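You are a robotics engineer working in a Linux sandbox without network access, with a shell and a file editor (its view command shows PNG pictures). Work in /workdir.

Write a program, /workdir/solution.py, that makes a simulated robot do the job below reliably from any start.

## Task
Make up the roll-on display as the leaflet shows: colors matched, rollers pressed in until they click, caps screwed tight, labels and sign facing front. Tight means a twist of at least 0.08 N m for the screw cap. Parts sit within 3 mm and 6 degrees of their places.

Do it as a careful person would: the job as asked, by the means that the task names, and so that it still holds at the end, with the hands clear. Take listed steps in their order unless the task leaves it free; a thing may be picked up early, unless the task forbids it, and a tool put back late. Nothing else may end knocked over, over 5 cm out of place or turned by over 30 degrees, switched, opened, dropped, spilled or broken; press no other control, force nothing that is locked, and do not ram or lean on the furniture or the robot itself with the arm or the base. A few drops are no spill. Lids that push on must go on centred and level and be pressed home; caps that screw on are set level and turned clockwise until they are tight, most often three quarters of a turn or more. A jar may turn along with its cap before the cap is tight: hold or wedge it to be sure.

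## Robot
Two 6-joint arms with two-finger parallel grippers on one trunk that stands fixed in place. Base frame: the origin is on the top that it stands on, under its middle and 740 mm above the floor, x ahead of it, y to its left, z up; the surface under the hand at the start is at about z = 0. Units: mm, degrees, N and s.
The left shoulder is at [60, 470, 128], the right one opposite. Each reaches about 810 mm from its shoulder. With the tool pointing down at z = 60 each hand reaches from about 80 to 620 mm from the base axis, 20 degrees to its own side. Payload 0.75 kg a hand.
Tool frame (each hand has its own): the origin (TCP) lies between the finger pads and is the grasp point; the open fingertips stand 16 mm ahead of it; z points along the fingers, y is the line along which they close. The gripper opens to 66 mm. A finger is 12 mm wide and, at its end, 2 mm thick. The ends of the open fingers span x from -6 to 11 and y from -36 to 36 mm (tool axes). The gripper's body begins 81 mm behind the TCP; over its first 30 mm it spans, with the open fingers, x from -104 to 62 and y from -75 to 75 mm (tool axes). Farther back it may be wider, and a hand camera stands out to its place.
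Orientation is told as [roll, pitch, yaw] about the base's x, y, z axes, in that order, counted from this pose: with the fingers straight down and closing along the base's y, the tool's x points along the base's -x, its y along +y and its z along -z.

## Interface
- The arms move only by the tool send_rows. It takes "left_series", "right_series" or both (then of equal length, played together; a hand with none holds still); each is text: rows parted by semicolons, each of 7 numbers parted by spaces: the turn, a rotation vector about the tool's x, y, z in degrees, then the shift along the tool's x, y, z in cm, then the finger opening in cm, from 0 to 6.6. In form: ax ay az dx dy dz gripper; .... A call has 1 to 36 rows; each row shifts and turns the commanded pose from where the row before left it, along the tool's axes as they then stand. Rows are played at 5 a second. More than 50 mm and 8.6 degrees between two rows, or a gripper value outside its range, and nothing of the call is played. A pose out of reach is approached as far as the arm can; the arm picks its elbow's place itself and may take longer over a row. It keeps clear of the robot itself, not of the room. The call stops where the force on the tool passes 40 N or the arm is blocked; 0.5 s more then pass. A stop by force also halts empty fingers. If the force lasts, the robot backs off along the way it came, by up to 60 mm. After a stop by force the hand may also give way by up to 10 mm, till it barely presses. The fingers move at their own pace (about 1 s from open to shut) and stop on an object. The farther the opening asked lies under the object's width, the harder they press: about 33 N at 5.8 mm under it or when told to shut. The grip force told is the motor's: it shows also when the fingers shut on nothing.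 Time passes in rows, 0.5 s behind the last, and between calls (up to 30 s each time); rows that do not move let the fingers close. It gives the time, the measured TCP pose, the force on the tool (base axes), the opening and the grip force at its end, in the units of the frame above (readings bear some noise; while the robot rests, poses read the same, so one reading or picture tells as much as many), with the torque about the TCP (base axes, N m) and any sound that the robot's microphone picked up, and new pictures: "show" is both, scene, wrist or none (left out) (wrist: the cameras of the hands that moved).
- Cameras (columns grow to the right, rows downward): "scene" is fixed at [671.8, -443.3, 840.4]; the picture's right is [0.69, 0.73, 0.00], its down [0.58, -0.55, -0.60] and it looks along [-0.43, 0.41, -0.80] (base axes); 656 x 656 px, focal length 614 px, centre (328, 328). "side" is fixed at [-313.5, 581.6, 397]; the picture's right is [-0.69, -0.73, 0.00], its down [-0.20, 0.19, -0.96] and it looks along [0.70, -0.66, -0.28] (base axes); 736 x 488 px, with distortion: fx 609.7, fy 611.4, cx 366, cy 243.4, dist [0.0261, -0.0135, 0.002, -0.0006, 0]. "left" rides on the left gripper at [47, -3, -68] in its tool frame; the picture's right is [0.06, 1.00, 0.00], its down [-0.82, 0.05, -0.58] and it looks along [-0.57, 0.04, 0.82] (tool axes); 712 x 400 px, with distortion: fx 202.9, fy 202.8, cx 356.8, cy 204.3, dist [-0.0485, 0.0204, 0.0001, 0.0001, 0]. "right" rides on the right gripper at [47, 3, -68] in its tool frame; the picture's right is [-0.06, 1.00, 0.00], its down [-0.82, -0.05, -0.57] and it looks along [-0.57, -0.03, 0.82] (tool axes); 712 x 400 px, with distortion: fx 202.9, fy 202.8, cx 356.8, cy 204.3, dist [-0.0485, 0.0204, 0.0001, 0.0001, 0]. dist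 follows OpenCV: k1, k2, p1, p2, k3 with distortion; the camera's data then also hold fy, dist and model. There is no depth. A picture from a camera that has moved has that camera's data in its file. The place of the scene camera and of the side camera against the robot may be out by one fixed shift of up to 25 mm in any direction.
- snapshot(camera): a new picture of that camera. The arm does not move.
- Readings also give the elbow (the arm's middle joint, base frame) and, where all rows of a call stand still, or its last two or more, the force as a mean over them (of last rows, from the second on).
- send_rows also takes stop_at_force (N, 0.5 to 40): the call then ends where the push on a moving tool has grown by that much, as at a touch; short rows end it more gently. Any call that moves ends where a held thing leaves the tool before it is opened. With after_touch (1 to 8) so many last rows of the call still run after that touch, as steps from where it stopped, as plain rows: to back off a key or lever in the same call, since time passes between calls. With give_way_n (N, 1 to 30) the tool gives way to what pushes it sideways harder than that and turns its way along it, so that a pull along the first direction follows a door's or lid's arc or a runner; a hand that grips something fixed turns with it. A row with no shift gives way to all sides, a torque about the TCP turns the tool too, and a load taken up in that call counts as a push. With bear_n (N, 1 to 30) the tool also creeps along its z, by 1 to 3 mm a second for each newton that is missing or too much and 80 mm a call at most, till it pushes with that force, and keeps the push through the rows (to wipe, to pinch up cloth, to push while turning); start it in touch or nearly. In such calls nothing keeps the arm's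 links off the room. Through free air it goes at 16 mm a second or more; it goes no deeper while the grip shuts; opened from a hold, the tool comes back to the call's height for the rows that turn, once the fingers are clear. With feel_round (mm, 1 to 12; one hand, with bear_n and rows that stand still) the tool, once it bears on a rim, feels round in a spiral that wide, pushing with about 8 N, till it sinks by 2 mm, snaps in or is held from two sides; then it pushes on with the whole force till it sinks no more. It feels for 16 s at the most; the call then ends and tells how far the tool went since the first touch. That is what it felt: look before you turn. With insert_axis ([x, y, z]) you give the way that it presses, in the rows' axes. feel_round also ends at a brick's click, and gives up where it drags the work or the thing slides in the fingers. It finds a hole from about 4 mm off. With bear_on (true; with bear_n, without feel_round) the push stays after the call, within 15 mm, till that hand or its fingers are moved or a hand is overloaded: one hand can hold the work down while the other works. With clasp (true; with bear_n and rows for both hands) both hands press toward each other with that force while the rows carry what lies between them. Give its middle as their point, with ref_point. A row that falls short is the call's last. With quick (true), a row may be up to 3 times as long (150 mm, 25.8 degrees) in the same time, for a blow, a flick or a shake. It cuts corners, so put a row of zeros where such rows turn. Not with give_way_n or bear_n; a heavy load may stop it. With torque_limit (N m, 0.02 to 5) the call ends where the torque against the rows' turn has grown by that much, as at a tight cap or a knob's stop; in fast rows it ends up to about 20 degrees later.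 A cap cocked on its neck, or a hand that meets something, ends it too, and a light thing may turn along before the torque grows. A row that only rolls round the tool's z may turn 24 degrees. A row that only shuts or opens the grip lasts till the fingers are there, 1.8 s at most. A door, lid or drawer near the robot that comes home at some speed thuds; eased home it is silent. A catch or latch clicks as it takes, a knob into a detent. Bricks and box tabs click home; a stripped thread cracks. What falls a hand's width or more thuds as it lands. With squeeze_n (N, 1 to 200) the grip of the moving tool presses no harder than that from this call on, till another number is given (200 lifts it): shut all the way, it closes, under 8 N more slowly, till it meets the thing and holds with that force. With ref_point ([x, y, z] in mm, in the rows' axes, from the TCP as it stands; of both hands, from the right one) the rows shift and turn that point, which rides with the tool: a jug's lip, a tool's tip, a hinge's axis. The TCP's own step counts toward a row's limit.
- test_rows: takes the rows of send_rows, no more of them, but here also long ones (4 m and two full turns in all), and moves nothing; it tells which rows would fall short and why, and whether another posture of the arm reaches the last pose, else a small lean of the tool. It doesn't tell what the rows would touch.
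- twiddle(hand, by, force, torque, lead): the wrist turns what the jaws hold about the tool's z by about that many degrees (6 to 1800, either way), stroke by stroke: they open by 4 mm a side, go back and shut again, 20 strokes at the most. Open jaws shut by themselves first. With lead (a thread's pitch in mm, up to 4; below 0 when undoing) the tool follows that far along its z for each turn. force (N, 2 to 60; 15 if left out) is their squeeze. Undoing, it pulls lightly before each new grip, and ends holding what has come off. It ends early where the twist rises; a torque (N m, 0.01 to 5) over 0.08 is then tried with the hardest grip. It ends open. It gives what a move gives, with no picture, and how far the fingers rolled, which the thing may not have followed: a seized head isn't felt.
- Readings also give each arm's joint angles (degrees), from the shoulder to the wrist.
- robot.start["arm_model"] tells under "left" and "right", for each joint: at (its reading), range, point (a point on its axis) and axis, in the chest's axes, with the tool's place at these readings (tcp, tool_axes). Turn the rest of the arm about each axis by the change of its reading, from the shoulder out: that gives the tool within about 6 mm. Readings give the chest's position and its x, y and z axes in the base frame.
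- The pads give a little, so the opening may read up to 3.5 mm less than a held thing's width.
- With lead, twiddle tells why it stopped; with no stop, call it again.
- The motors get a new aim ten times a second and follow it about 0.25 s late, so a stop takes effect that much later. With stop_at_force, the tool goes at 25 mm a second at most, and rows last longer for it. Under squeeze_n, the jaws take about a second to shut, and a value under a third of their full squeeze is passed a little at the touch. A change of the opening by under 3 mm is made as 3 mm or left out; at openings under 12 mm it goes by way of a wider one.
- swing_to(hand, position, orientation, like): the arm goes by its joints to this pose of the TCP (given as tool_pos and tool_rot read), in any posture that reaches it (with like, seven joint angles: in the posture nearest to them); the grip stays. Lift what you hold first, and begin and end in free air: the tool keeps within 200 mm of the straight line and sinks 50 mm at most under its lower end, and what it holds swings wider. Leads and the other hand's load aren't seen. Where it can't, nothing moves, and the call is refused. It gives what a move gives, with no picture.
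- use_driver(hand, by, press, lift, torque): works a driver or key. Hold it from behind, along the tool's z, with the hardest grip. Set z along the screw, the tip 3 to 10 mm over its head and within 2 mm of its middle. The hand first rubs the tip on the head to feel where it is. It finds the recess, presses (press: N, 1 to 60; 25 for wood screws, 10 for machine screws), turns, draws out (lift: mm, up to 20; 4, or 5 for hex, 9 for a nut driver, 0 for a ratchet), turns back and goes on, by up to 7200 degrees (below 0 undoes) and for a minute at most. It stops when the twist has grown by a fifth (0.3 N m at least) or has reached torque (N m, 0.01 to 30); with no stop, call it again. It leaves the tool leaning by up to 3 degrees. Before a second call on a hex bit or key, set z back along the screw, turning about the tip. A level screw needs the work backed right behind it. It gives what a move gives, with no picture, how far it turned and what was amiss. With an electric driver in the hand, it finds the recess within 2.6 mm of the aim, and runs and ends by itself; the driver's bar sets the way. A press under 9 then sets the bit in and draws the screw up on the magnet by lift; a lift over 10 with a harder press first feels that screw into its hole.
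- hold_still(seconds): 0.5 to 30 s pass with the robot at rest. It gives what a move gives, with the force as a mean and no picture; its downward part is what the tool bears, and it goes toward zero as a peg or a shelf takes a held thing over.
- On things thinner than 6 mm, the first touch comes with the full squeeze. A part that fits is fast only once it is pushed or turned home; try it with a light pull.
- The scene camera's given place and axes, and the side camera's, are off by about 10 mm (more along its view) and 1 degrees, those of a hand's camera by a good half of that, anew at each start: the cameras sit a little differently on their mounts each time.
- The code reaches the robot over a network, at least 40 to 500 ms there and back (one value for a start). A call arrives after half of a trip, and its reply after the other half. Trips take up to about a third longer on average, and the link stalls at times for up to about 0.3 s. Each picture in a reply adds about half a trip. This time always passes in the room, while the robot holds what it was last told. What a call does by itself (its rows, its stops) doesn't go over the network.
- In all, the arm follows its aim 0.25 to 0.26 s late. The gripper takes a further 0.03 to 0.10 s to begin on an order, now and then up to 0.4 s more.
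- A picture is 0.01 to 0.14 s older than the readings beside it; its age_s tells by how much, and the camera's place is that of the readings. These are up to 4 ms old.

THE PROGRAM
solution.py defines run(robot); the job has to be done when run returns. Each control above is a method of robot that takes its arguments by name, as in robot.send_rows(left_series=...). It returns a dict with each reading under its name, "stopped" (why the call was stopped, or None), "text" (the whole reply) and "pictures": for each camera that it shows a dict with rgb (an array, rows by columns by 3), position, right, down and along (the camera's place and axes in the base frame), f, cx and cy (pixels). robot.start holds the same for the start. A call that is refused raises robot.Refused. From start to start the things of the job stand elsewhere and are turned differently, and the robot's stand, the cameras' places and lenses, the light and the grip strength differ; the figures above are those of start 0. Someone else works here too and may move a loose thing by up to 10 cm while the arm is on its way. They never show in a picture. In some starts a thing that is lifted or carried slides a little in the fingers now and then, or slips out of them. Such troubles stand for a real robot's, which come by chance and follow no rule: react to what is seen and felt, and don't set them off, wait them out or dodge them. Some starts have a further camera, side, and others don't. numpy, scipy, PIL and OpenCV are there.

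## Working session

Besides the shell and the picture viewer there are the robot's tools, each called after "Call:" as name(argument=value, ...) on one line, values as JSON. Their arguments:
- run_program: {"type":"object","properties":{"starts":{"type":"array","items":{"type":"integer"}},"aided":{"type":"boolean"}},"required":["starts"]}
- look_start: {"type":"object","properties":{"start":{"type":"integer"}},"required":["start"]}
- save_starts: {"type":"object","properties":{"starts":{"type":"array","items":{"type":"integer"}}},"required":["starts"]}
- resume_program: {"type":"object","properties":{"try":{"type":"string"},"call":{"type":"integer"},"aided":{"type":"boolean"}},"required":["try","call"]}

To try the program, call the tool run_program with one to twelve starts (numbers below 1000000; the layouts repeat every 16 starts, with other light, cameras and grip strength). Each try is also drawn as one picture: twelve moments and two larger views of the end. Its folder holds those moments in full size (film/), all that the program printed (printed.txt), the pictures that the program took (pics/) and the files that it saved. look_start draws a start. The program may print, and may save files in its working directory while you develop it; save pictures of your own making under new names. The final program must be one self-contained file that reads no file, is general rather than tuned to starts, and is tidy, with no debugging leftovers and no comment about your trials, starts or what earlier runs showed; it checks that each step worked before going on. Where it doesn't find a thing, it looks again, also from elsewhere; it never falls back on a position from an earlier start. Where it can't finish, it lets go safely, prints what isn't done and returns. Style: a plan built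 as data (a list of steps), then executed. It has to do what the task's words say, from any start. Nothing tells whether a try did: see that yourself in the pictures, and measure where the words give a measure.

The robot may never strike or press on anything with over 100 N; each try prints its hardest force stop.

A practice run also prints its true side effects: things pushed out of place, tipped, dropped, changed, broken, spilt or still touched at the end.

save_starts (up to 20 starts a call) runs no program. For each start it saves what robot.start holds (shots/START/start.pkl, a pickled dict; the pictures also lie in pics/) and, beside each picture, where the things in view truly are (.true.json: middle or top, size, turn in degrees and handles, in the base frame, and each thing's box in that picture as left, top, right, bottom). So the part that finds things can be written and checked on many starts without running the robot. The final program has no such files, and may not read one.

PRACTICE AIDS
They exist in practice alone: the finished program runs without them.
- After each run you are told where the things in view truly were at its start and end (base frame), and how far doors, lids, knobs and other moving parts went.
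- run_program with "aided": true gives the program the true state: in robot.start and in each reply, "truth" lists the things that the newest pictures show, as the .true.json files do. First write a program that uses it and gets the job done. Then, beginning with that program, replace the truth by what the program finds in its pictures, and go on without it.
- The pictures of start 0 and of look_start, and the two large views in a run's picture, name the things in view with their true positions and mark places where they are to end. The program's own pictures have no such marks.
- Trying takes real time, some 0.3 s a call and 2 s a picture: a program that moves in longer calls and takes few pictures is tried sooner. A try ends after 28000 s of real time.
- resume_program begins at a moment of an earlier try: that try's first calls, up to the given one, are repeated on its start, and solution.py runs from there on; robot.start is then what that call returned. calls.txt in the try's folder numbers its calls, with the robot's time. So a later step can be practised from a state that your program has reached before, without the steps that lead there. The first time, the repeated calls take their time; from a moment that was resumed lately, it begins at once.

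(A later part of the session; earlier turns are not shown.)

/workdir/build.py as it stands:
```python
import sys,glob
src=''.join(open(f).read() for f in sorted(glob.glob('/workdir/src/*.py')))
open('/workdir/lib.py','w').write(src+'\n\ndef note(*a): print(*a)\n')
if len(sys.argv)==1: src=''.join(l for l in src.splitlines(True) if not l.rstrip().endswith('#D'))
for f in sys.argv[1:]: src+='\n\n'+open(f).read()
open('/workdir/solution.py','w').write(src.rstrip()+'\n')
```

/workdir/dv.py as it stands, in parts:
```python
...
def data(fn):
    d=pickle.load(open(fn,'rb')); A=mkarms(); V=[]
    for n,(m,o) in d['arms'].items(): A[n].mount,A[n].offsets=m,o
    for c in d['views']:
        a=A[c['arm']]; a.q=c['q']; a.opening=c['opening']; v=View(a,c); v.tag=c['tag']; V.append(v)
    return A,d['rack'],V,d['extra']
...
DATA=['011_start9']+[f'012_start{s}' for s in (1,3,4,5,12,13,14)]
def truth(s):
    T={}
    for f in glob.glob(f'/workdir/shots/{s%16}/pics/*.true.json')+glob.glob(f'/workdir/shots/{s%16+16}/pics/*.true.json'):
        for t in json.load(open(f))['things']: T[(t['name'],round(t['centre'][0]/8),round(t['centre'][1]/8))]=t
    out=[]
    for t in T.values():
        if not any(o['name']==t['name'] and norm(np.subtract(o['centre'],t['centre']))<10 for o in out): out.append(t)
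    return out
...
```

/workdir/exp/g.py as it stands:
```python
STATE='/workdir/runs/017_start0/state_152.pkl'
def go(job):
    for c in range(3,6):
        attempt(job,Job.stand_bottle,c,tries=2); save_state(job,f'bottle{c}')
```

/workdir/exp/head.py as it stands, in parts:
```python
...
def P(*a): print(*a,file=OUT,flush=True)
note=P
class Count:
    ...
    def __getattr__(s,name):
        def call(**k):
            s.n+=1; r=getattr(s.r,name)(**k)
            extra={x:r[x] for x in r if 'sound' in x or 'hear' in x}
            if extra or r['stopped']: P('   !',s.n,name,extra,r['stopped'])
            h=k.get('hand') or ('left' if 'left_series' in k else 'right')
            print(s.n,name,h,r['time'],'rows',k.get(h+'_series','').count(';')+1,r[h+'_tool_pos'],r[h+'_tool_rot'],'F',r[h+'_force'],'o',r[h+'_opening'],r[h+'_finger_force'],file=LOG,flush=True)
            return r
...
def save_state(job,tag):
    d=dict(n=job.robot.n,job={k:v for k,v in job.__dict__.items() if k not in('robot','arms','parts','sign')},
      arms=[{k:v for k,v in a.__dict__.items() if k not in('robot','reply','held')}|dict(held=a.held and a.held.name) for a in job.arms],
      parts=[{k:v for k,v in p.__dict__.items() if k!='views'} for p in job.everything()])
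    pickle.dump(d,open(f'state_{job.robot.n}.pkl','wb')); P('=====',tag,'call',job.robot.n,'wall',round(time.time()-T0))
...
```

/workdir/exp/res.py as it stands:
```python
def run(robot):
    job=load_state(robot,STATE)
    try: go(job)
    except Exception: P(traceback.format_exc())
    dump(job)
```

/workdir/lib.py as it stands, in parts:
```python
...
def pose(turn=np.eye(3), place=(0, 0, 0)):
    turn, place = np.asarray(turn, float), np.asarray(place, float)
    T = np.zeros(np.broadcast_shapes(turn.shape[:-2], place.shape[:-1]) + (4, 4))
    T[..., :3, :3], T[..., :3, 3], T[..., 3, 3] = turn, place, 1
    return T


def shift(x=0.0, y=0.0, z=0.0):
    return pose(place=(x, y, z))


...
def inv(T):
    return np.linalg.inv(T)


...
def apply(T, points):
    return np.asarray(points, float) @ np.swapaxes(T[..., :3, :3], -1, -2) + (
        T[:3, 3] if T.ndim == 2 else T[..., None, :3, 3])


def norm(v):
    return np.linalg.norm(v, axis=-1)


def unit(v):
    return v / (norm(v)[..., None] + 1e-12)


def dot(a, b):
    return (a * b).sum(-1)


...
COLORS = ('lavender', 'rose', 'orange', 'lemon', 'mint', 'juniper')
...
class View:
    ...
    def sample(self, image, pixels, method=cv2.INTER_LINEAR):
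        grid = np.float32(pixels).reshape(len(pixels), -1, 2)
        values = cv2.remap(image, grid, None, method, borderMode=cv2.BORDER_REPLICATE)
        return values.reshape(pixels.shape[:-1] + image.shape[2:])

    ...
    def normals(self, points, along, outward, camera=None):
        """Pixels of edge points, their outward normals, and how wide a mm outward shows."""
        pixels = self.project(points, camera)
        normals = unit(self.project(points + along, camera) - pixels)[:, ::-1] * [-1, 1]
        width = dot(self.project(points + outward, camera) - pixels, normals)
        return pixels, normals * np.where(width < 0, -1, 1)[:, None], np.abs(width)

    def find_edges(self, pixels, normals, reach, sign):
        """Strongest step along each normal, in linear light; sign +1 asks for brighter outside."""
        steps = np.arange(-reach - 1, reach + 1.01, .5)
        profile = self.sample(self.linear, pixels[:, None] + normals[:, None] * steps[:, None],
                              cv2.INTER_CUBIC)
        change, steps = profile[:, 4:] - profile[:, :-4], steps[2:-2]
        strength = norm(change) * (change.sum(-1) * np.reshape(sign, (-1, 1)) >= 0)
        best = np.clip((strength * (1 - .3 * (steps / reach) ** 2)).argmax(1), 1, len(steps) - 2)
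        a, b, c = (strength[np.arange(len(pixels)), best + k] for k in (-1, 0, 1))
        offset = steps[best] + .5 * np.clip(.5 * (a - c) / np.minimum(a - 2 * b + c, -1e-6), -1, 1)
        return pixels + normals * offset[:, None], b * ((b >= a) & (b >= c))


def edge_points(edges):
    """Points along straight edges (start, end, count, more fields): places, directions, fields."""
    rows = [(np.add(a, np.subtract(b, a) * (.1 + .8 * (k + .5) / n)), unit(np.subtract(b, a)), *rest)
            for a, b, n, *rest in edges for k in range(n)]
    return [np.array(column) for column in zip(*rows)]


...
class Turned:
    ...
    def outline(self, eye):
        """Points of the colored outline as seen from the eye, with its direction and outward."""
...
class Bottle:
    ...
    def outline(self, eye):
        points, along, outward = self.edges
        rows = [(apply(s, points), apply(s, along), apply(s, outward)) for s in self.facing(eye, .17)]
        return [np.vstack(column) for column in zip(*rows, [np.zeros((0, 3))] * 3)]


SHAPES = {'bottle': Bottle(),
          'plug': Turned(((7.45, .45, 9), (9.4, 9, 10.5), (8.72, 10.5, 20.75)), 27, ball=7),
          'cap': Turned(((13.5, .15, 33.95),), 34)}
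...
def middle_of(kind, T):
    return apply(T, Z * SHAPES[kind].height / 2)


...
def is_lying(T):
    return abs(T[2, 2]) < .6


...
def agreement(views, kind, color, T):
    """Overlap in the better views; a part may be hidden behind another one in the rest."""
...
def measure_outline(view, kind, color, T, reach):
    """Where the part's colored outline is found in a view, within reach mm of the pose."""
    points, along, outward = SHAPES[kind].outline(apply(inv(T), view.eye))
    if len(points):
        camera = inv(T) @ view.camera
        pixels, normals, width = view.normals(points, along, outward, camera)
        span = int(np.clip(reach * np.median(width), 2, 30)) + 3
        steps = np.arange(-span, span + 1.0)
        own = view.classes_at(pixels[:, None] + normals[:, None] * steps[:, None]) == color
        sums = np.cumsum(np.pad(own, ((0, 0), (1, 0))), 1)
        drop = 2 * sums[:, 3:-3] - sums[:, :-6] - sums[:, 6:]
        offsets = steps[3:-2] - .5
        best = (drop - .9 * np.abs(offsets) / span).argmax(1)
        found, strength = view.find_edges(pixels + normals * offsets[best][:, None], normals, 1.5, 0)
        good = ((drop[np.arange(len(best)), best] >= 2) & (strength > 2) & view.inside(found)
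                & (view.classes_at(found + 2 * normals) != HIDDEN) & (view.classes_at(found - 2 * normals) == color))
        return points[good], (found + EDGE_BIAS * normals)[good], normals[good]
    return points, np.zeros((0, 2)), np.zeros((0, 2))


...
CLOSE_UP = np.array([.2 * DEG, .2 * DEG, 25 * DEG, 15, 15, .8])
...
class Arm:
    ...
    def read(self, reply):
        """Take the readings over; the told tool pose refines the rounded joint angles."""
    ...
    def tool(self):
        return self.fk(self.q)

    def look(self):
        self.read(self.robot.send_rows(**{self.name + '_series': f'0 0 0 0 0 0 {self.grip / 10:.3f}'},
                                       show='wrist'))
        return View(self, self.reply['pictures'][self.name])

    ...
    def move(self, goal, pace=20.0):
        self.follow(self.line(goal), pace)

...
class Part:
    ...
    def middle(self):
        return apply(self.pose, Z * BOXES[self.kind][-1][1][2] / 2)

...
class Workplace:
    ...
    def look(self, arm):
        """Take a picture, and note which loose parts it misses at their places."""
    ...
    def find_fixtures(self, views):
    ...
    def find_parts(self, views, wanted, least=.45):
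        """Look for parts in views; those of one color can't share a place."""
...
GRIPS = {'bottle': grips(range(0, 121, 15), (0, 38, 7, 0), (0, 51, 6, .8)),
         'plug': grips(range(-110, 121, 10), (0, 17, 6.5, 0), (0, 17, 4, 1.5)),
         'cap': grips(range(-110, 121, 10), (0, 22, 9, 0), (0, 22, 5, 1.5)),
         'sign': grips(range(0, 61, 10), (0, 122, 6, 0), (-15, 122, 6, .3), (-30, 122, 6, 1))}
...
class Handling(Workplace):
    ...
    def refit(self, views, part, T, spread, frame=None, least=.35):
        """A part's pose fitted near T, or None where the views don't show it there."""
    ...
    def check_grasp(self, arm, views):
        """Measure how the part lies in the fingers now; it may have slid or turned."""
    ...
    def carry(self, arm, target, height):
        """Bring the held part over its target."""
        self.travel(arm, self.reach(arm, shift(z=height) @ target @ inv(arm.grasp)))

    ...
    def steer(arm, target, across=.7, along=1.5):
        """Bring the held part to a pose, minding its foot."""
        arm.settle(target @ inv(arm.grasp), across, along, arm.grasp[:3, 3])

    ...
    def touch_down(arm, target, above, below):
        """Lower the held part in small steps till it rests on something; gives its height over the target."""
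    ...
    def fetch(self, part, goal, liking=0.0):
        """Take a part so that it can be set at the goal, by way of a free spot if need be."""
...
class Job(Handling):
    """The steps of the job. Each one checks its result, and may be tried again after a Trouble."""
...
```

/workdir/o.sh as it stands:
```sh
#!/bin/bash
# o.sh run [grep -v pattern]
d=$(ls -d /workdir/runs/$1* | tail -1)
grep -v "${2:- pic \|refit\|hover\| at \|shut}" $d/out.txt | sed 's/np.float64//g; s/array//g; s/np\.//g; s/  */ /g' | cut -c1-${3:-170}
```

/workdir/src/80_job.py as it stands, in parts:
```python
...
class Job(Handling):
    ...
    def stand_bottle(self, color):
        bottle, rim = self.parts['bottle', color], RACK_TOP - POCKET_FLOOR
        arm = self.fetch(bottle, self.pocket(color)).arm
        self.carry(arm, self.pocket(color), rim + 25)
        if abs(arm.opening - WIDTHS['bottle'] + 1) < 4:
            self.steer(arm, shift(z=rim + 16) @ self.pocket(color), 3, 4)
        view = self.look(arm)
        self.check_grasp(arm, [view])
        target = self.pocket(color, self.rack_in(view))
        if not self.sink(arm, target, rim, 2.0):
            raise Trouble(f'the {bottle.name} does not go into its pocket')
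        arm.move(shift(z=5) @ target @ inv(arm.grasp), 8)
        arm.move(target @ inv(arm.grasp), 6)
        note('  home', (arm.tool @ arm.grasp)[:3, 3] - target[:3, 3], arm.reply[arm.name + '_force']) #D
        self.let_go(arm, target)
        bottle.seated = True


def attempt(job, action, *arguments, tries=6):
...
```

```bash
cd /workdir && cat > c5.py <<'E'
from dv import *
from dv import _R
import lib,time,sys
lib.note=lambda *a:None
E={}
for run in DATA:
    A,rack,V,_=data(f'runs/{run}/data.pkl'); s=int(run.split('start')[1]); tr=truth(s); t0=time.time(); out=[]
    job=Job(_R); job.arms=list(A.values()); job.rack=rack
    job.find_fixtures(V); job.calibrated=True
    job.find_parts(V,list(job.parts.values()))
    for (kind,c),p in job.parts.items():
        if p.pose is None: out.append(f'{kind}{c} NONE'); continue
        t=min((t for t in tr if kind in t['name'] and(kind!='bottle' or COLORS[c] in t['name'])),key=lambda t:norm(p.middle-t['centre'])); e=p.middle-t['centre']
        n=np.mean([len(measure_outline(v,kind,c,p.pose,1)[0])/max(1,len(SHAPES[kind].outline(apply(inv(p.pose),v.eye))[0])) for v in p.views[:3]])
        if norm(e)>12 or is_lying(p.pose)!=(t['tilt']>45): out.append(f'{kind}{c} ?? {p.middle.round()} {e.round()}')
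        else: E.setdefault((kind,c),[]).append([norm(e[:2]),n,agreement(p.views,kind,c,p.pose)])
    print(run,round(time.time()-t0,1),out)
for kind in SHAPES: print(kind,' | '.join(str(np.mean(E[kind,c],0)) for c in range(6)))
E
python3 c5.py
python3 - <<'E'
import re
p='/workdir/src/20_view.py'; s=open(p).read()
old=s[s.index('    def find_edges('):s.index('def edge_points')]
new='''    def find_edges(self, pixels, normals, reach, sign=None):
        """Strongest step along each normal, in linear light.

        sign +1 asks for brighter outside and -1 for darker; without it, for the inner color's end.
        """
        steps = np.arange(-reach - 1, reach + 1.01, .5)
        profile = self.sample(self.linear, pixels[:, None] + normals[:, None] * steps[:, None],
                              cv2.INTER_CUBIC)
        change, steps = profile[:, 4:] - profile[:, :-4], steps[2:-2]
        if sign is None:
            inner, outer = profile[:, 1], profile[:, -1]
            share = dot(inner, outer) / (dot(outer, outer) + .06 * dot(inner, inner) + 1e-6)
            strength = np.maximum(-dot(change, unit(inner - outer * share[:, None])[:, None]), 0)
        else:
            strength = norm(change) * (change.sum(-1) * np.reshape(sign, (-1, 1)) >= 0)
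        best = np.clip((strength * (1 - .3 * (steps / reach) ** 2)).argmax(1), 1, len(steps) - 2)
        a, b, c = (strength[np.arange(len(pixels)), best + k] for k in (-1, 0, 1))
        offset = steps[best] + .5 * np.clip(.5 * (a - c) / np.minimum(a - 2 * b + c, -1e-6), -1, 1)
        return pixels + normals * offset[:, None], b * ((b >= a) & (b >= c))


'''
open(p,'w').write(s.replace(old,new))
p='/workdir/src/30_parts.py'; s=open(p).read()
s=s.replace("normals, 1.5, 0)","normals, 2.5)")
open(p,'w').write(s)
E
grep -n "find_edges" src/*.py; python3 build.py exp/head.py exp/res.py exp/g.py; python3 c5.py
```

```text
011_start9 18.0 ['plug1 NONE', 'plug5 ?? [ 187. -275.   10.] [   4. -116.    1.]', 'cap4 ?? [ 280. -352.   16.] [-29. -55.   2.]', 'cap5 ?? [ 355. -475.   17.] [-59. -77.   3.]']
012_start1 17.6 ['plug5 ?? [ 118. -193.    9.] [-310.   76.   -0.]', 'cap4 ?? [ 375. -270.   17.] [146.  13.   3.]', 'cap5 ?? [ 321. -307.   16.] [ 92. -24.   2.]']
012_start3 15.7 ['plug5 ?? [ 285. -265.    9.] [ -46. -127.   -0.]', 'cap4 ?? [ 377. -344.   13.] [ 50. -41.  -4.]', 'cap5 ?? [ 316. -434.   16.] [-70.  74.  -1.]']
012_start4 16.5 ['plug5 ?? [ 406. -159.   10.] [158. -37.   1.]', 'cap0 NONE', 'cap4 ?? [ 178. -277.   15.] [21. 65.  1.]', 'cap5 ?? [ 313. -448.   19.] [ 9. 54.  2.]']
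012_start5 16.3 ['plug5 ?? [ 289. -268.    9.] [-37. -75.   0.]', 'cap4 ?? [ 301. -353.   16.] [69. 34. -1.]', 'cap5 ?? [ 343. -292.   12.] [138. -25.  -5.]']
012_start12 17.6 ['plug5 ?? [336. 150.   9.] [-42. -12.   0.]', 'cap4 ?? [ 355. -256.   14.] [87. 63. -3.]', 'cap5 ?? [ 206. -349.   12.] [-62. -30.  -5.]']
012_start13 15.9 ['plug5 ?? [336. 117.  10.] [63.  8.  1.]', 'cap4 ?? [ 265. -298.   16.] [70. 34.  2.]', 'cap5 ?? [ 306. -387.   17.] [79. 37.  0.]']
012_start14 15.2 ['plug5 ?? [ 212. -388.    8.] [  47. -251.   -1.]', 'cap4 ?? [ 301. -357.   15.] [-81.  34.   1.]', 'cap5 ?? [ 346. -467.   16.] [-36. -76.   2.]']
bottle [4.5  0.44 0.86] | [4.25 0.46 0.79] | [4.38 0.42 0.82] | [5.18 0.38 0.8 ] | [4.92 0.36 0.82] | [4.51 0.36 0.8 ]
src/20_view.py:117:    def find_edges(self, pixels, normals, reach, sign=None):
src/20_view.py:194:    found, strength = view.find_edges(pixels, normals, reach, 1)
src/20_view.py:204:    found, strength = view.find_edges(pixels, normals, reach, np.where((kind < 6) | (kind == NAME), -1, 1))
src/30_parts.py:158:        found, strength = view.find_edges(pixels + normals * offsets[best][:, None], normals, 2.5)
src/35_fixtures.py:40:    found, strength = view.find_edges(pixels, normals, np.clip(reach * np.median(width), 2, 25), int(dark))
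011_start9 15.9 ['plug5 ?? [ 187. -275.   10.] [   4. -116.    1.]', 'cap4 ?? [ 281. -352.   17.] [-28. -55.   3.]', 'cap5 ?? [ 356. -476.   17.] [-58. -78.   3.]']
012_start1 15.7 ['plug5 ?? [ 119. -193.    9.] [-309.   76.   -0.]', 'cap4 ?? [ 375. -271.   17.] [146.  12.   3.]', 'cap5 ?? [ 321. -307.   17.] [ 92. -24.   3.]']
012_start3 14.9 ['plug5 ?? [ 285. -264.    8.] [ -46. -126.   -1.]', 'cap4 ?? [ 377. -344.   13.] [ 50. -41.  -4.]', 'cap5 ?? [ 318. -435.   18.] [-68.  73.   1.]']
012_start4 15.3 ['plug5 ?? [ 407. -159.   10.] [159. -37.   1.]', 'cap0 NONE', 'cap4 ?? [ 179. -277.   15.] [22. 65.  1.]', 'cap5 ?? [ 316. -456.   15.] [12. 46. -2.]']
012_start5 16.1 ['plug5 ?? [ 289. -267.    9.] [-37. -74.   0.]', 'cap4 ?? [ 302. -351.   17.] [70. 36.  0.]', 'cap5 ?? [ 343. -292.   13.] [138. -25.  -4.]']
012_start12 18.1 ['plug5 ?? [337. 149.   9.] [-41. -13.   0.]', 'cap4 ?? [ 354. -256.   14.] [86. 63. -3.]', 'cap5 ?? [ 206. -349.   12.] [-62. -30.  -5.]']
012_start13 16.5 ['plug5 ?? [336. 116.   9.] [63.  7.  0.]', 'cap4 ?? [ 267. -298.   17.] [72. 34.  3.]', 'cap5 ?? [ 305. -387.   19.] [78. 37.  2.]']
012_start14 16.0 ['plug5 ?? [ 212. -389.    9.] [  47. -252.   -0.]', 'cap4 ?? [ 301. -355.   17.] [-81.  36.   3.]', 'cap5 ?? [ 347. -468.   17.] [-35. -77.   3.]']
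bottle [4.55 0.68 0.86] | [4.34 0.63 0.78] | [4.38 0.61 0.82] | [5.16 0.58 0.8 ] | [4.93 0.66 0.84] | [4.06 0.55 0.82]Traceback (most recent call last):
  File "/workdir/c5.py", line 18, in <module>
    for kind in SHAPES: print(kind,' | '.join(str(np.mean(E[kind,c],0)) for c in range(6)))
                                   ~~~~~~~~~~^^^^^^^^^^^^^^^^^^^^^^^^^^^^^^^^^^^^^^^^^^^^^
  File "/workdir/c5.py", line 18, in <genexpr>
    for kind in SHAPES: print(kind,' | '.join(str(np.mean(E[kind,c],0)) for c in range(6)))
                                                          ~^^^^^^^^
KeyError: ('plug', 5)
Traceback (most recent call last):
  File "/workdir/c5.py", line 18, in <module>
    for kind in SHAPES: print(kind,' | '.join(str(np.mean(E[kind,c],0)) for c in range(6)))
                                   ~~~~~~~~~~^^^^^^^^^^^^^^^^^^^^^^^^^^^^^^^^^^^^^^^^^^^^^
  File "/workdir/c5.py", line 18, in <genexpr>
    for kind in SHAPES: print(kind,' | '.join(str(np.mean(E[kind,c],0)) for c in range(6)))
                                                          ~^^^^^^^^
KeyError: ('plug', 5)
```

```bash
cd /workdir && sed -i 's/E\[kind,c\],0)/E.get((kind,c),[[0]]),0)/' c5.py && python3 - <<'E'
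p='/workdir/src/80_job.py'; s=open(p).read()
s=s.replace("""        arm.move(target @ inv(arm.grasp), 6)
        note('  home'""","""        self.touch_down(arm, target, 0, 5)
        note('  home'""")
open(p,'w').write(s)
p='/workdir/exp/head.py'; s=open(p).read()
s=s.replace("extra={x:r[x] for x in r if 'sound' in x or 'hear' in x}","extra={x:r[x] for x in r if x not in s.start and x not in ('stopped','text','pictures','truth') and r[x]}\n            s.last=r\n            if 'click' in r['text'] or 'thud' in r['text']: P('   TEXT',[l for l in r['text'].splitlines() if 'click' in l or 'thud' in l])")
s+='''def near_truth(job,p,kind):
    t=job.robot.last.get('truth') or []
    t=t['things'] if isinstance(t,dict) else t
    t=[x for x in t if kind in x['name']]
    return min(t,key=lambda x:norm(np.subtract(x['centre'],p))) if t else None
def tr(job,kind,T):
    m=middle_of(kind,T) if kind in SHAPES else apply(T,Z*70); t=near_truth(job,m,kind)
    if t: P('   TRUE',kind,'est',m,'true',t['centre'],'tilt',t.get('tilt'),'yaw',t.get('yaw'))
'''
open(p,'w').write(s)
E
cat > exp/g.py <<'E'
STATE='/workdir/runs/018_start0/state_203.pkl'
def go(job):
    attempt(job,Job.stand_bottle,5,tries=2); save_state(job,'bottle5')
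    c=1; plug,bottle=job.parts['plug',c],job.parts['bottle',c]
    tilts=GRIPS['plug'][1]
    leg=job.fetch(plug,bottle.pose@shift(z=67),np.where(tilts<0,2,0)); arm=leg.arm
    job.carry(arm,leg.target,9+25)
    job.steer(arm,shift(z=9+8)@leg.target,2,2)
    view=job.look(arm); job.check_grasp(arm,[view]); tr(job,'plug',arm.tool@arm.grasp)
    b=job.refit([view],bottle,bottle.pose,CLOSE_UP); tr(job,'bottle',b)
    job.target=leg.target.copy(); job.target[:3,3]=apply(b,Z*67)
    save_state(job,'over')
E
python3 build.py exp/head.py exp/res.py exp/g.py
```

```text
(no output)
```

Call:
resume_program(try="018_start0", call=203, aided=true)

```text
start 0: the program ran to its end; ended at 731 s after 213 calls; force stops 0; side effects: ro roller1 is still touched; picture: runs/019_start0/film.png
truly, at the start (base frame, mm): lavender oil bottle middle [389.0, 362.0, 38.0], turned -126.0 degrees; rose oil bottle middle [455.0, 13.0, 38.0], turned -28.0 degrees; orange oil bottle middle [214.0, 190.0, 38.0], turned 60.0 degrees; lemon oil bottle middle [252.0, 262.0, 38.0], turned 94.0 degrees; mint oil bottle middle [318.0, 281.0, 38.0], turned -136.0 degrees; juniper oil bottle middle [498.0, 329.0, 38.0], turned 65.0 degrees; wooden sign middle [431.0, -367.0, 76.0], turned -83.0 degrees; roller plug middle [92.0, -247.0, 9.0], turned 52.0 degrees; screw cap middle [344.0, -364.0, 17.0], turned -128.0 degrees; roller plug middle [279.0, -177.0, 9.0], turned -29.0 degrees; screw cap middle [142.0, -363.0, 17.0], turned -100.0 degrees; roller plug middle [388.0, 196.0, 9.0], turned -7.0 degrees; screw cap middle [249.0, -263.0, 17.0], turned -86.0 degrees; roller plug middle [463.0, 144.0, 9.0], turned -138.0 degrees; screw cap middle [307.0, -447.0, 17.0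], turned -125.0 degrees; roller plug middle [457.0, -81.0, 9.0], turned 33.0 degrees
truly, at the end (base frame, mm): lavender oil bottle middle [350.0, 115.0, 46.0], turned -90.0 degrees; rose oil bottle middle [350.0, 57.0, 46.0], turned -90.0 degrees; orange oil bottle middle [351.0, -1.0, 46.0], turned -90.0 degrees; lemon oil bottle middle [350.0, -59.0, 46.0], turned -90.0 degrees; mint oil bottle middle [350.0, -117.0, 46.0], turned -90.0 degrees; juniper oil bottle middle [350.0, -175.0, 46.0], turned -89.0 degrees; wooden sign middle [431.0, -367.0, 76.0], turned -83.0 degrees; roller plug middle [92.0, -247.0, 9.0], turned 52.0 degrees; screw cap middle [344.0, -364.0, 17.0], turned -128.0 degrees; roller plug middle [351.0, 56.0, 102.0], turned -160.0 degrees; screw cap middle [142.0, -363.0, 17.0], turned -100.0 degrees; roller plug middle [388.0, 196.0, 9.0], turned -7.0 degrees; screw cap middle [249.0, -263.0, 17.0], turned -86.0 degrees; roller plug middle [463.0, 144.0, 9.0], turned -138.0 degrees; screw cap middle [307.0, -447.0, 17.0], turned -125.0 degrees; roller plug middle [457.0, -81.0, 9.0], turned 33.0 degrees
```

```bash
cd /workdir && ./o.sh 019 'NOTHING' | cut -c1-200; tail -3 runs/019_start0/calls.txt | cut -c1-200;  tail -2 runs/019_start0/log.txt; sed -n 203,206p runs/019_start0/calls.txt | cut -c1-150
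```

```text
 ! 205 send_rows {'left_mean force': [3.95, -1.1, 0.14], 'right_mean force': [0.18, 0.07, 0.4]} None
 pic 0 call 205
locate juniper bottle [((0.92), ([501.3, 330.1, 34.8]), False_), ((0.76), ([495. , 332.9, 15.3]), True_)]
logo [nan nan nan 0.]
 ! 207 send_rows {'left_mean force': [-6.8, 0.6, -1.47], 'right_mean force': [-0.14, -0.06, 0.02]} None
 pic 1 call 207
logo [nan nan 0. 0.]
 ! 210 send_rows {'left_mean force': [4.99, -2.91, 0.4], 'right_mean force': [0.15, 0.41, 0.09]} None
 pic 2 call 210
logo [ 0. nan 0. 0.]
plan juniper bottle left relay 4.53 tilts [0, 0] q [-17.8 26.8 87.4 -1.1 66. 96.3] [-79.7 29.3 82.5 -1. 68.5 -80.8] [140. 0. 0.]
 ! 212 send_rows {'left_mean force': [4.33, -1.58, -0.17], 'right_mean force': [0.11, 0.26, -0.32]} None
 ! 213 send_rows {'left_mean force': [3.77, -1.21, -0.38], 'right_mean force': [-0.05, -0.07, -0.44]} None
 pic 3 call 213
 refit juniper bottle 36 0.9
 hover [-0.2 0.1 0.3] [-2.3 0. -0.3]
 ! 216 send_rows {'left_mean force': [0.15, -0.28, 0.86], 'right_mean force': [0.31, -0.06, -0.35]} None
 pic 4 call 216
 refit juniper bottle 39 0.93
 hover [-0.1 0.1 0.1] [-0.1 -0.3 0.4]
 at [-0.4 0.1 -0.1] [ 1. -0.4 0.9] 45.44955906158074
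 ! 220 send_rows {'left_mean force': [-0.7, 0.22, 1.94], 'right_mean force': [0.07, -0.12, 0.0]} None
 shut 29.1 33.1
 ! 223 send_rows {'left_mean force': [0.17, 0.31, 0.03], 'right_mean force': [0.03, 0.11, 0.05]} None
 pic 5 call 223
 refit juniper bottle 33 0.95
 in hand [ 0. -1. 0.] [-0. 0.2 -0.9] 29.1
 touch 3.0 [ 0.8 -0.8 3.5] [-0.4 -0.6 0.9]
 touch 0.5 [-0.2 -0.6 1.5] [ 0.5 -1.8 -0.3]
 touch -2.0 [-0. -1.1 0.4] [-0.2 0. 9.2]
 touch -4.5 [-0. -1.1 0.4] [ 0.2 0. 16.6]
 ! 230 send_rows {'left_mean force': [-0.08, -0.23, 0.09], 'right_mean force': [-0.05, -0.19, 0.0]} None
 ! 233 send_rows {"right joints allow a turn about the tool's z of": [240.0, -100.0]} None
 ! 234 send_rows {'left_mean force': [1.85, -0.54, 1.29], 'right_mean force': [-0.73, -2.28, -0.07], "right joints allow a turn about the tool's z of": [240.0, -100.0]} N
 pic 6 call 234
locate juniper bottle [((0.86), ([138.2, 0.6, 36.5]), False_), ((0.57), ([132.5, -9. , 13.9]), True_)]
logo [nan 0. 0. nan]
 ! 235 send_rows {"right joints allow a turn about the tool's z of": [170.0, -170.0]} None
 ! 237 send_rows {'left_mean force': [-0.19, -0.45, 1.54], 'right_mean force': [2.23, 0.16, 0.56]} None
 pic 7 call 237
logo [0. 0. 0. 1.]
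plan juniper bottle right direct 0.93 tilts [0, 0] q [80.3 29.5 82.7 -0.8 68.6 79.4] [ 45.9 18.8 98.5 -0.9 63.8 -46.1] [ 352.4 -173.5 8. ]
 ! 239 send_rows {"right joints allow a turn about the tool's z of": [90.0, -250.0]} None
 ! 240 send_rows {'left_mean force': [0.84, -0.41, -1.3], 'right_mean force': [-0.54, -3.56, 0.01], "right joints allow a turn about the tool's z of": [90.0, -250.0]} Non
 ! 241 send_rows {"right joints allow a turn about the tool's z of": [90.0, -250.0]} None
 ! 242 send_rows {"right joints allow a turn about the tool's z of": [90.0, -250.0]} None
 ! 243 send_rows {'left_mean force': [0.88, -0.29, -0.9], 'right_mean force': [0.59, 4.11, -0.45], "right joints allow a turn about the tool's z of": [90.0, -250.0]} None
 pic 8 call 243
 refit juniper bottle 29 0.83
 hover [-0. -0.4 2.5] [ 1.9 -1.9 -0.8]
 ! 244 send_rows {"right joints allow a turn about the tool's z of": [90.0, -250.0]} None
 ! 245 send_rows {'left_mean force': [0.73, -0.36, -0.6], 'right_mean force': [-0.08, 0.72, 1.3], "right joints allow a turn about the tool's z of": [90.0, -250.0]} None
 pic 9 call 245
 refit juniper bottle 31 0.93
 hover [-0. -0.7 -0.9] [ 0.5 -0. 1. ]
 ! 246 send_rows {"right joints allow a turn about the tool's z of": [90.0, -250.0]} None
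 ! 247 send_rows {"right joints allow a turn about the tool's z of": [90.0, -250.0]} None
 ! 248 send_rows {"right joints allow a turn about the tool's z of": [90.0, -250.0]} None
 at [0.2 0.1 0.1] [-0.2 -0. -0.3] 46.054491310195445
 ! 249 send_rows {'left_mean force': [0.99, -0.41, -0.34], 'right_mean force': [-0.42, -0.71, 3.62], "right joints allow a turn about the tool's z of": [90.0, -250.0]} No
 shut 29.1 33.6
 ! 250 send_rows {"right joints allow a turn about the tool's z of": [90.0, -250.0]} None
 ! 251 send_rows {"right joints allow a turn about the tool's z of": [220.0, -120.0]} None
 ! 252 send_rows {"right joints allow a turn about the tool's z of": [220.0, -130.0]} None
 ! 253 send_rows {'left_mean force': [1.59, -0.28, 0.8], 'right_mean force': [-0.41, 0.35, 13.21], "right joints allow a turn about the tool's z of": [220.0, -130.0]} Non
 pic 10 call 253
 refit juniper bottle 0 0.13
 refit juniper bottle 14 0.75
 in hand [ -0. -29.6 -0.4] [31.4 -0.5 10.9] 29.1
 rack 24 [-0.2 -2.7 0.2]
 ! 254 send_rows {"right joints allow a turn about the tool's z of": [210.0, -140.0]} None
 ! 255 send_rows {"right joints allow a turn about the tool's z of": [210.0, -140.0]} None
 ! 256 send_rows {"right joints allow a turn about the tool's z of": [210.0, -140.0]} None
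 ! 257 send_rows {"right joints allow a turn about the tool's z of": [210.0, -140.0]} None
 ! 258 send_rows {"right joints allow a turn about the tool's z of": [210.0, -140.0]} None
 ! 259 send_rows {"right joints allow a turn about the tool's z of": [210.0, -140.0]} None
 ! 260 send_rows {"right joints allow a turn about the tool's z of": [210.0, -140.0]} None
 ! 261 send_rows {"right joints allow a turn about the tool's z of": [210.0, -140.0]} None
 ! 262 send_rows {"right joints allow a turn about the tool's z of": [200.0, -140.0]} None
 sink 1 [ 1.6 -2.5 25.3] [-0.1, -3.5, 11.7]
 ! 263 send_rows {"right joints allow a turn about the tool's z of": [200.0, -140.0]} None
 sink 5 [ 1.5 -2. 24.1] [-0.3, -3.0, 13.8]
 ! 264 send_rows {"right joints allow a turn about the tool's z of": [210.0, -140.0]} None
 ! 265 send_rows {"right joints allow a turn about the tool's z of": [210.0, -140.0]} None
 ! 266 send_rows {"right joints allow a turn about the tool's z of": [210.0, -140.0]} None
 ! 267 send_rows {"right joints allow a turn about the tool's z of": [210.0, -140.0]} None
 sink 1 [ 1.2 -1.5 23. ] [-0.6, -1.4, 13.5]
 ! 268 send_rows {"right joints allow a turn about the tool's z of": [200.0, -140.0]} None
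 sink 5 [ 1.2 -1.4 22.9] [-6.7, -8.3, 13.5]
 ! 269 send_rows {"right joints allow a turn about the tool's z of": [210.0, -140.0]} None
 ! 270 send_rows {"right joints allow a turn about the tool's z of": [200.0, -140.0]} None
 ! 271 send_rows {"right joints allow a turn about the tool's z of": [200.0, -140.0]} None
 ! 272 send_rows {"right joints allow a turn about the tool's z of": [200.0, -140.0]} None
 ! 273 send_rows {"right joints allow a turn about the tool's z of": [210.0, -140.0]} None
 ! 274 send_rows {"right joints allow a turn about the tool's z of": [210.0, -140.0]} None
 ! 275 send_rows {"right joints allow a turn about the tool's z of": [210.0, -140.0]} None
 ! 276 send_rows {"right joints allow a turn about the tool's z of": [210.0, -140.0]} None
 ! 277 send_rows {"right joints allow a turn about the tool's z of": [210.0, -140.0]} None
 ! 278 send_rows {"right joints allow a turn about the tool's z of": [200.0, -140.0]} None
 sink 1 [ 0.3 0.2 24.6] [5.4, -1.0, 8.7]
 ! 279 send_rows {"right joints allow a turn about the tool's z of": [200.0, -140.0]} None
 sink 5 [ 0.1 -1.5 22.7] [3.1, -0.5, 16.3]
 ! 280 send_rows {"right joints allow a turn about the tool's z of": [210.0, -140.0]} None
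 ! 281 send_rows {"right joints allow a turn about the tool's z of": [210.0, -140.0]} None
 ! 282 send_rows {"right joints allow a turn about the tool's z of": [210.0, -140.0]} None
 ! 283 send_rows {"right joints allow a turn about the tool's z of": [210.0, -140.0]} None
 ! 284 send_rows {"right joints allow a turn about the tool's z of": [210.0, -140.0]} None
 ! 285 send_rows {"right joints allow a turn about the tool's z of": [200.0, -140.0]} None
 sink 1 [ 0. -1.1 22.8] [2.0, -5.7, 13.0]
 ! 286 send_rows {"right joints allow a turn about the tool's z of": [200.0, -140.0]} None
 sink 5 [ 0.1 -1.1 22.6] [-4.6, -15.6, 13.9]
 ! 287 send_rows {"right joints allow a turn about the tool's z of": [210.0, -140.0]} None
 ! 288 send_rows {"right joints allow a turn about the tool's z of": [210.0, -140.0]} None
 ! 289 send_rows {"right joints allow a turn about the tool's z of": [210.0, -140.0]} None
 ! 290 send_rows {"right joints allow a turn about the tool's z of": [210.0, -140.0]} None
 ! 291 send_rows {"right joints allow a turn about the tool's z of": [210.0, -140.0]} None
 ! 292 send_rows {"right joints allow a turn about the tool's z of": [210.0, -140.0]} None
 ! 293 send_rows {"right joints allow a turn about the tool's z of": [210.0, -140.0]} None
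 ! 294 send_rows {"right joints allow a turn about the tool's z of": [210.0, -140.0]} None
 ! 295 send_rows {"right joints allow a turn about the tool's z of": [210.0, -140.0]} None
 ! 296 send_rows {"right joints allow a turn about the tool's z of": [210.0, -140.0]} None
 sink 1 [ 0. -1.4 22.1] [5.4, 6.1, 16.5]
 ! 297 send_rows {"right joints allow a turn about the tool's z of": [200.0, -140.0]} None
 sink 5 [ 0. -1.4 22.2] [4.2, 3.4, 15.0]
 ! 298 send_rows {"right joints allow a turn about the tool's z of": [210.0, -140.0]} None
 ! 299 send_rows {"right joints allow a turn about the tool's z of": [210.0, -140.0]} None
 ! 300 send_rows {"right joints allow a turn about the tool's z of": [210.0, -140.0]} None
 ! 301 send_rows {"right joints allow a turn about the tool's z of": [210.0, -140.0]} None
 ! 302 send_rows {"right joints allow a turn about the tool's z of": [210.0, -140.0]} None
 ! 303 send_rows {"right joints allow a turn about the tool's z of": [210.0, -140.0]} None
 ! 304 send_rows {"right joints allow a turn about the tool's z of": [210.0, -140.0]} None
 ! 305 send_rows {"right joints allow a turn about the tool's z of": [210.0, -140.0]} None
 ! 306 send_rows {"right joints allow a turn about the tool's z of": [210.0, -140.0]} None
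 ! 307 send_rows {"right joints allow a turn about the tool's z of": [210.0, -140.0]} None
 sink 1 [ 1. 0.9 24.4] [-1.6, -4.8, 11.3]
 ! 308 send_rows {"right joints allow a turn about the tool's z of": [200.0, -140.0]} None
 sink 5 [ 1.1 -0.3 23.3] [-3.2, -5.8, 19.0]
 ! 309 send_rows {"right joints allow a turn about the tool's z of": [210.0, -140.0]} None
 ! 310 send_rows {"right joints allow a turn about the tool's z of": [200.0, -140.0]} None
 ! 311 send_rows {"right joints allow a turn about the tool's z of": [210.0, -140.0]} None
 ! 312 send_rows {"right joints allow a turn about the tool's z of": [210.0, -140.0]} None
 ! 313 send_rows {"right joints allow a turn about the tool's z of": [210.0, -140.0]} None
 ! 314 send_rows {"right joints allow a turn about the tool's z of": [210.0, -140.0]} None
 ! 315 send_rows {"right joints allow a turn about the tool's z of": [200.0, -140.0]} None
 ! 316 send_rows {"right joints allow a turn about the tool's z of": [200.0, -140.0]} None
 ! 317 send_rows {"right joints allow a turn about the tool's z of": [200.0, -140.0]} None
 ! 318 send_rows {"right joints allow a turn about the tool's z of": [200.0, -140.0]} None
 sink 1 [-0. -1.5 22. ] [6.2, 1.6, 7.5]
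 ! 319 send_rows {"right joints allow a turn about the tool's z of": [200.0, -140.0]} None
 sink 5 [-0. -1.5 21.8] [6.2, 4.7, 18.5]
 ! 320 send_rows {"right joints allow a turn about the tool's z of": [210.0, -140.0]} None
 ! 321 send_rows {"right joints allow a turn about the tool's z of": [210.0, -140.0]} None
 ! 322 send_rows {"right joints allow a turn about the tool's z of": [210.0, -140.0]} None
 ! 323 send_rows {"right joints allow a turn about the tool's z of": [210.0, -140.0]} None
 ! 324 send_rows {"right joints allow a turn about the tool's z of": [210.0, -140.0]} None
 ! 325 send_rows {"right joints allow a turn about the tool's z of": [210.0, -140.0]} None
 ! 326 send_rows {"right joints allow a turn about the tool's z of": [210.0, -140.0]} None
 ! 327 send_rows {"right joints allow a turn about the tool's z of": [210.0, -140.0]} None
 ! 328 send_rows {"right joints allow a turn about the tool's z of": [210.0, -140.0]} None
 ! 329 send_rows {"right joints allow a turn about the tool's z of": [210.0, -140.0]} None
 sink 1 [ 0.2 -1.4 21.9] [0.7, 3.9, 15.5]
 ! 330 send_rows {"right joints allow a turn about the tool's z of": [210.0, -140.0]} None
 sink 5 [ 0.3 -1.4 21.9] [0.9, 0.6, 15.7]
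 ! 331 send_rows {"right joints allow a turn about the tool's z of": [210.0, -140.0]} None
 ! 332 send_rows {"right joints allow a turn about the tool's z of": [200.0, -140.0]} None
 ! 333 send_rows {"right joints allow a turn about the tool's z of": [210.0, -140.0]} None
 ! 334 send_rows {"right joints allow a turn about the tool's z of": [210.0, -140.0]} None
 ! 335 send_rows {"right joints allow a turn about the tool's z of": [210.0, -140.0]} None
 ! 336 send_rows {"right joints allow a turn about the tool's z of": [210.0, -140.0]} None
 ! 337 send_rows {"right joints allow a turn about the tool's z of": [210.0, -140.0]} None
 ! 338 send_rows {"right joints allow a turn about the tool's z of": [210.0, -140.0]} None
 ! 339 send_rows {"right joints allow a turn about the tool's z of": [200.0, -140.0]} None
 ! 340 send_rows {"right joints allow a turn about the tool's z of": [200.0, -140.0]} None
 sink 1 [-0.1 -0. 23.5] [6.0, -1.2, 11.5]
 ! 341 send_rows {"right joints allow a turn about the tool's z of": [200.0, -140.0]} None
 sink 5 [-0.2 -0.4 23. ] [4.5, -4.6, 17.6]
 ! 342 send_rows {"right joints allow a turn about the tool's z of": [210.0, -140.0]} None
TROUBLE the juniper bottle does not go into its pocket
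 ! 343 hold_still {'left_mean force': [0.28, -0.32, 0.15], 'right_mean force': [3.32, -5.24, -4.67]} None
 ! 344 hold_still {'left_mean force': [0.34, -0.08, 0.09], 'right_mean force': [3.17, -5.18, -3.97]} None
 ! 345 send_rows {"right joints allow a turn about the tool's z of": [210.0, -130.0]} None
 ! 346 send_rows {'left_mean force': [0.01, 0.18, 0.03], 'right_mean force': [0.03, -0.16, -2.91], "right joints allow a turn about the tool's z of": [210.0, -130.0]} Non
 pic 11 call 346
 refit juniper bottle 0 0.51
 refit juniper bottle 20 0.92
 in hand [-0. 43.1 0.1] [-23.6 0.1 31.5] 29.1
 ! 347 send_rows {"right joints allow a turn about the tool's z of": [170.0, -170.0]} None
 ! 348 send_rows {"right joints allow a turn about the tool's z of": [180.0, -170.0]} None
 ! 349 send_rows {"right joints allow a turn about the tool's z of": [180.0, -170.0]} None
 ! 350 send_rows {"right joints allow a turn about the tool's z of": [180.0, -170.0]} None
 ! 351 send_rows {"right joints allow a turn about the tool's z of": [180.0, -170.0]} None
 ! 352 send_rows {"right joints allow a turn about the tool's z of": [180.0, -170.0]} None
 touch 3.0 [-2.1 0.6 1.7] [0.5 1.5 0.5]
 ! 353 send_rows {"right joints allow a turn about the tool's z of": [180.0, -170.0]} None
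 touch 0.5 [-1.6 0.7 -1.3] [-0.7 0.3 0.4]
 ! 354 send_rows {"right joints allow a turn about the tool's z of": [180.0, -170.0]} None
 touch -2.0 [-1.3 0.9 -1.7] [2.5 2.2 2.6]
 ! 355 send_rows {"right joints allow a turn about the tool's z of": [180.0, -170.0]} None
 touch -4.5 [-0.6 1.7 -1.9] [-0.7 -2.3 14.2]
 ! 356 send_rows {"right joints allow a turn about the tool's z of": [180.0, -170.0]} None
 ! 357 send_rows {'left_mean force': [-0.06, 0.01, -0.01], 'right_mean force': [0.74, 0.46, 0.61], "right joints allow a turn about the tool's z of": [180.0, -170.0]} Non
 ! 358 send_rows {"right joints allow a turn about the tool's z of": [180.0, -170.0]} None
 ! 359 send_rows {"right joints allow a turn about the tool's z of": [180.0, -160.0]} None
 ! 360 send_rows {'left_mean force': [0.12, 0.02, -0.02], 'right_mean force': [1.52, 3.2, -0.05], "right joints allow a turn about the tool's z of": [180.0, -160.0]} None
 pic 12 call 360
locate juniper bottle [((0.93), ([ 280.3, -116.4, 34.9]), False_), ((0.8), ([ 277.4, -122.6, 12.7]), True_)]
logo [ 0. nan nan nan]
 ! 361 send_rows {"right joints allow a turn about the tool's z of": [170.0, -170.0]} None
 ! 363 send_rows {'left_mean force': [-1.18, 2.48, 0.37], 'right_mean force': [0.4, 0.15, -0.94]} None
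 pic 13 call 363
missed? rose plug False
missed? mint plug False
logo [0. nan 0. 0.9]
plan juniper bottle right direct 0.98 tilts [0, 0] q [58.3 19.9 99.1 -0.9 62. -3.2] [ 45.9 18.8 98.5 -0.9 63.8 -46.1] [ 352.4 -173.5 8. ]
 ! 365 send_rows {"right joints allow a turn about the tool's z of": [170.0, -170.0]} None
 ! 366 send_rows {'left_mean force': [1.32, -0.09, -0.86], 'right_mean force': [0.01, 0.34, 1.24], "right joints allow a turn about the tool's z of": [170.0, -170.0]} Non
 ! 367 send_rows {'left_mean force': [0.97, -0.13, -0.83], 'right_mean force': [0.64, 0.07, 1.17], "right joints allow a turn about the tool's z of": [170.0, -170.0]} Non
 pic 14 call 367
 refit juniper bottle 26 0.86
 hover [ 0.3 -0.2 -0.1] [-0.9 -2.1 0.3]
 ! 368 send_rows {"right joints allow a turn about the tool's z of": [170.0, -170.0]} None
 ! 369 send_rows {"right joints allow a turn about the tool's z of": [170.0, -170.0]} None
 ! 370 send_rows {"right joints allow a turn about the tool's z of": [170.0, -170.0]} None
 ! 371 send_rows {"right joints allow a turn about the tool's z of": [170.0, -170.0]} None
 ! 372 send_rows {'left_mean force': [0.98, 0.08, -0.59], 'right_mean force': [0.76, 1.56, 0.31], "right joints allow a turn about the tool's z of": [170.0, -170.0]} None
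 pic 15 call 372
 refit juniper bottle 29 0.91
 hover [ 0.2 -0.1 -1.4] [0. 0.1 0.8]
 ! 373 send_rows {"right joints allow a turn about the tool's z of": [170.0, -170.0]} None
 ! 374 send_rows {"right joints allow a turn about the tool's z of": [170.0, -170.0]} None
 ! 375 send_rows {"right joints allow a turn about the tool's z of": [170.0, -170.0]} None
 ! 376 send_rows {"right joints allow a turn about the tool's z of": [170.0, -170.0]} None
 ! 377 send_rows {"right joints allow a turn about the tool's z of": [170.0, -170.0]} None
 ! 378 send_rows {"right joints allow a turn about the tool's z of": [170.0, -170.0]} None
 at [-0.1 0.3 0.1] [-0.1 -0.3 -0.8] 44.878067980827325
 ! 379 send_rows {'left_mean force': [0.94, 0.14, 0.0], 'right_mean force': [-0.22, -0.12, -0.43], "right joints allow a turn about the tool's z of": [170.0, -170.0]} Non
 shut 29.4 33.4
 ! 380 send_rows {"right joints allow a turn about the tool's z of": [170.0, -170.0]} None
 ! 381 send_rows {"right joints allow a turn about the tool's z of": [220.0, -120.0]} None
 ! 382 send_rows {"right joints allow a turn about the tool's z of": [220.0, -130.0]} None
 ! 383 send_rows {'left_mean force': [0.77, -0.08, 0.12], 'right_mean force': [0.36, 0.28, 0.52], "right joints allow a turn about the tool's z of": [220.0, -130.0]} None
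 pic 16 call 383
 refit juniper bottle 26 0.93
 in hand [ 0.1 0.6 -0.3] [ 0.3 -0.3 -0.7] 29.1
 rack 14 [-0. 0.7 0.1]
 ! 384 send_rows {"right joints allow a turn about the tool's z of": [220.0, -130.0]} None
 ! 385 send_rows {"right joints allow a turn about the tool's z of": [220.0, -130.0]} None
 ! 386 send_rows {"right joints allow a turn about the tool's z of": [220.0, -130.0]} None
 ! 387 send_rows {"right joints allow a turn about the tool's z of": [220.0, -130.0]} None
 ! 388 send_rows {"right joints allow a turn about the tool's z of": [220.0, -130.0]} None
 ! 389 send_rows {"right joints allow a turn about the tool's z of": [220.0, -130.0]} None
 sink 1 [-0.8 -0.1 19.7] [-0.1, 1.3, 0.4]
 ! 390 send_rows {"right joints allow a turn about the tool's z of": [220.0, -130.0]} None
 sink 5 [ 0.8 1.1 16.7] [-0.1, -0.5, 1.0]
 ! 391 send_rows {"right joints allow a turn about the tool's z of": [220.0, -130.0]} None
 ! 392 send_rows {"right joints allow a turn about the tool's z of": [220.0, -120.0]} None
 touch 0.0 [-0.2 0.2 0.2] [1.2 2.4 1. ]
 ! 393 send_rows {"right joints allow a turn about the tool's z of": [220.0, -130.0]} None
 touch -2.5 [-0.2 0.6 -1.6] [-2.7 -2.2 2.1]
 ! 394 send_rows {"right joints allow a turn about the tool's z of": [220.0, -120.0]} None
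 touch -5.0 [ 0. 0.8 -1.7] [-0.8 0.4 15.4]
 ! 395 send_rows {"right joints allow a turn about the tool's z of": [220.0, -130.0]} None
 home [ 0. 0.8 -1.6] [-2.9, -1.1, 1.1]
 ! 396 send_rows {'left_mean force': [0.9, -0.13, -0.19], 'right_mean force': [-1.14, -0.74, -0.29], "right joints allow a turn about the tool's z of": [220.0, -130.0]} N
 ! 397 send_rows {"right joints allow a turn about the tool's z of": [220.0, -120.0]} None
===== bottle5 call 397 wall 160
 ! 398 send_rows {"right joints allow a turn about the tool's z of": [220.0, -130.0]} None
 ! 399 send_rows {'left_mean force': [0.46, -0.09, 0.09], 'right_mean force': [2.47, 3.29, 0.03], "right joints allow a turn about the tool's z of": [220.0, -130.0]} None
 pic 17 call 399
locate rose plug [((0.83), ([ 281. , -175.8, 8.9]), True_), ((0.83), ([ 281. , -175.7, 8.6]), True_)]
end 0.6
 ! 400 send_rows {"right joints allow a turn about the tool's z of": [170.0, -170.0]} None
 ! 402 send_rows {'left_mean force': [-1.97, 5.26, -0.79], 'right_mean force': [1.86, 0.45, 0.86]} None
 pic 18 call 402
end 1.3
plan rose plug right direct 3.69 tilts [-14, 80] q [ 47.5 8.5 124.3 14.1 38.5 126.6] [ 75.2 35.5 97.9 62.1 -50.1 -42.8] [351.9 58.5 75. ]
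 ! 404 send_rows {"right joints allow a turn about the tool's z of": [40.0, -300.0]} None
 ! 405 send_rows {'left_mean force': [2.28, -0.43, 0.79], 'right_mean force': [0.17, -0.33, 0.7], "right joints allow a turn about the tool's z of": [40.0, -300.0]} None
 ! 406 send_rows {"right joints allow a turn about the tool's z of": [40.0, -300.0]} None
 ! 407 send_rows {'left_mean force': [1.71, -0.46, 0.59], 'right_mean force': [0.11, -0.16, -2.28], "right joints allow a turn about the tool's z of": [40.0, -300.0]} Non
 pic 19 call 407
 refit rose plug 53 0.9
 hover [-0.1 0. 1.3] [-0.4 -0. -2.2]
 ! 408 send_rows {"right joints allow a turn about the tool's z of": [50.0, -300.0]} None
 ! 409 send_rows {'left_mean force': [2.12, 0.04, 0.76], 'right_mean force': [0.23, 0.61, 1.6], "right joints allow a turn about the tool's z of": [50.0, -300.0]} None
 pic 20 call 409
 refit rose plug 54 0.91
 hover [ 0.1 -0. -0. ] [0.1 0.2 0.2]
 ! 410 send_rows {"right joints allow a turn about the tool's z of": [50.0, -300.0]} None
 ! 411 send_rows {"right joints allow a turn about the tool's z of": [50.0, -300.0]} None
 at [-0.3 0.1 -0.2] [ 0.3 -0.5 0.5] 16.10240667496474
 ! 412 send_rows {'left_mean force': [1.72, -0.11, 0.31], 'right_mean force': [-2.78, -2.04, 11.68], "right joints allow a turn about the tool's z of": [50.0, -300.0]} No
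 shut 16.4 32.8
 ! 413 send_rows {"right joints allow a turn about the tool's z of": [40.0, -300.0]} None
 ! 414 send_rows {"right joints allow a turn about the tool's z of": [220.0, -120.0]} None
 ! 415 send_rows {"right joints allow a turn about the tool's z of": [220.0, -130.0]} None
 ! 416 send_rows {'left_mean force': [0.91, 0.01, 0.28], 'right_mean force': [-0.41, -0.89, 0.76], "right joints allow a turn about the tool's z of": [220.0, -130.0]} Non
 pic 21 call 416
missed? lemon plug False
 refit rose plug 0 0.01
 refit rose plug 0 0.01
Traceback (most recent call last):
 File "solution.py", line 1879, in run
 try: go(job)
 ~~^^^^^
 File "solution.py", line 1892, in go
 view=job.look(arm); job.check_grasp(arm,[view]); tr(job,'plug',arm.tool@arm.grasp)
 ~~~~~~~~~~~~~~~^^^^^^^^^^^^
 File "solution.py", line 1659, in check_grasp
 raise Trouble(f'the {part.name} is not seen in the fingers')
<run_path>.Trouble: the rose plug is not seen in the fingers

414 728.9 s send_rows
415 730.2 s send_rows
416 731.2 s send_rows
415 send_rows right 730.2 rows 3 [340.9, 59.4, 112.0] [-9.6, -79.5, 41.7] F [-0.8, 0.1, 0.9] o 16.1 33.1
416 send_rows right 731.2 rows 1 [341.5, 58.8, 110.7] [-10.2, -79.5, 42.1] F [-0.4, -0.8, 1.4] o 16.1 33.4
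203 385.8 s send_rows
204 389.9 s send_rows
205 390.9 s send_rows
206 395.9 s send_rows
```

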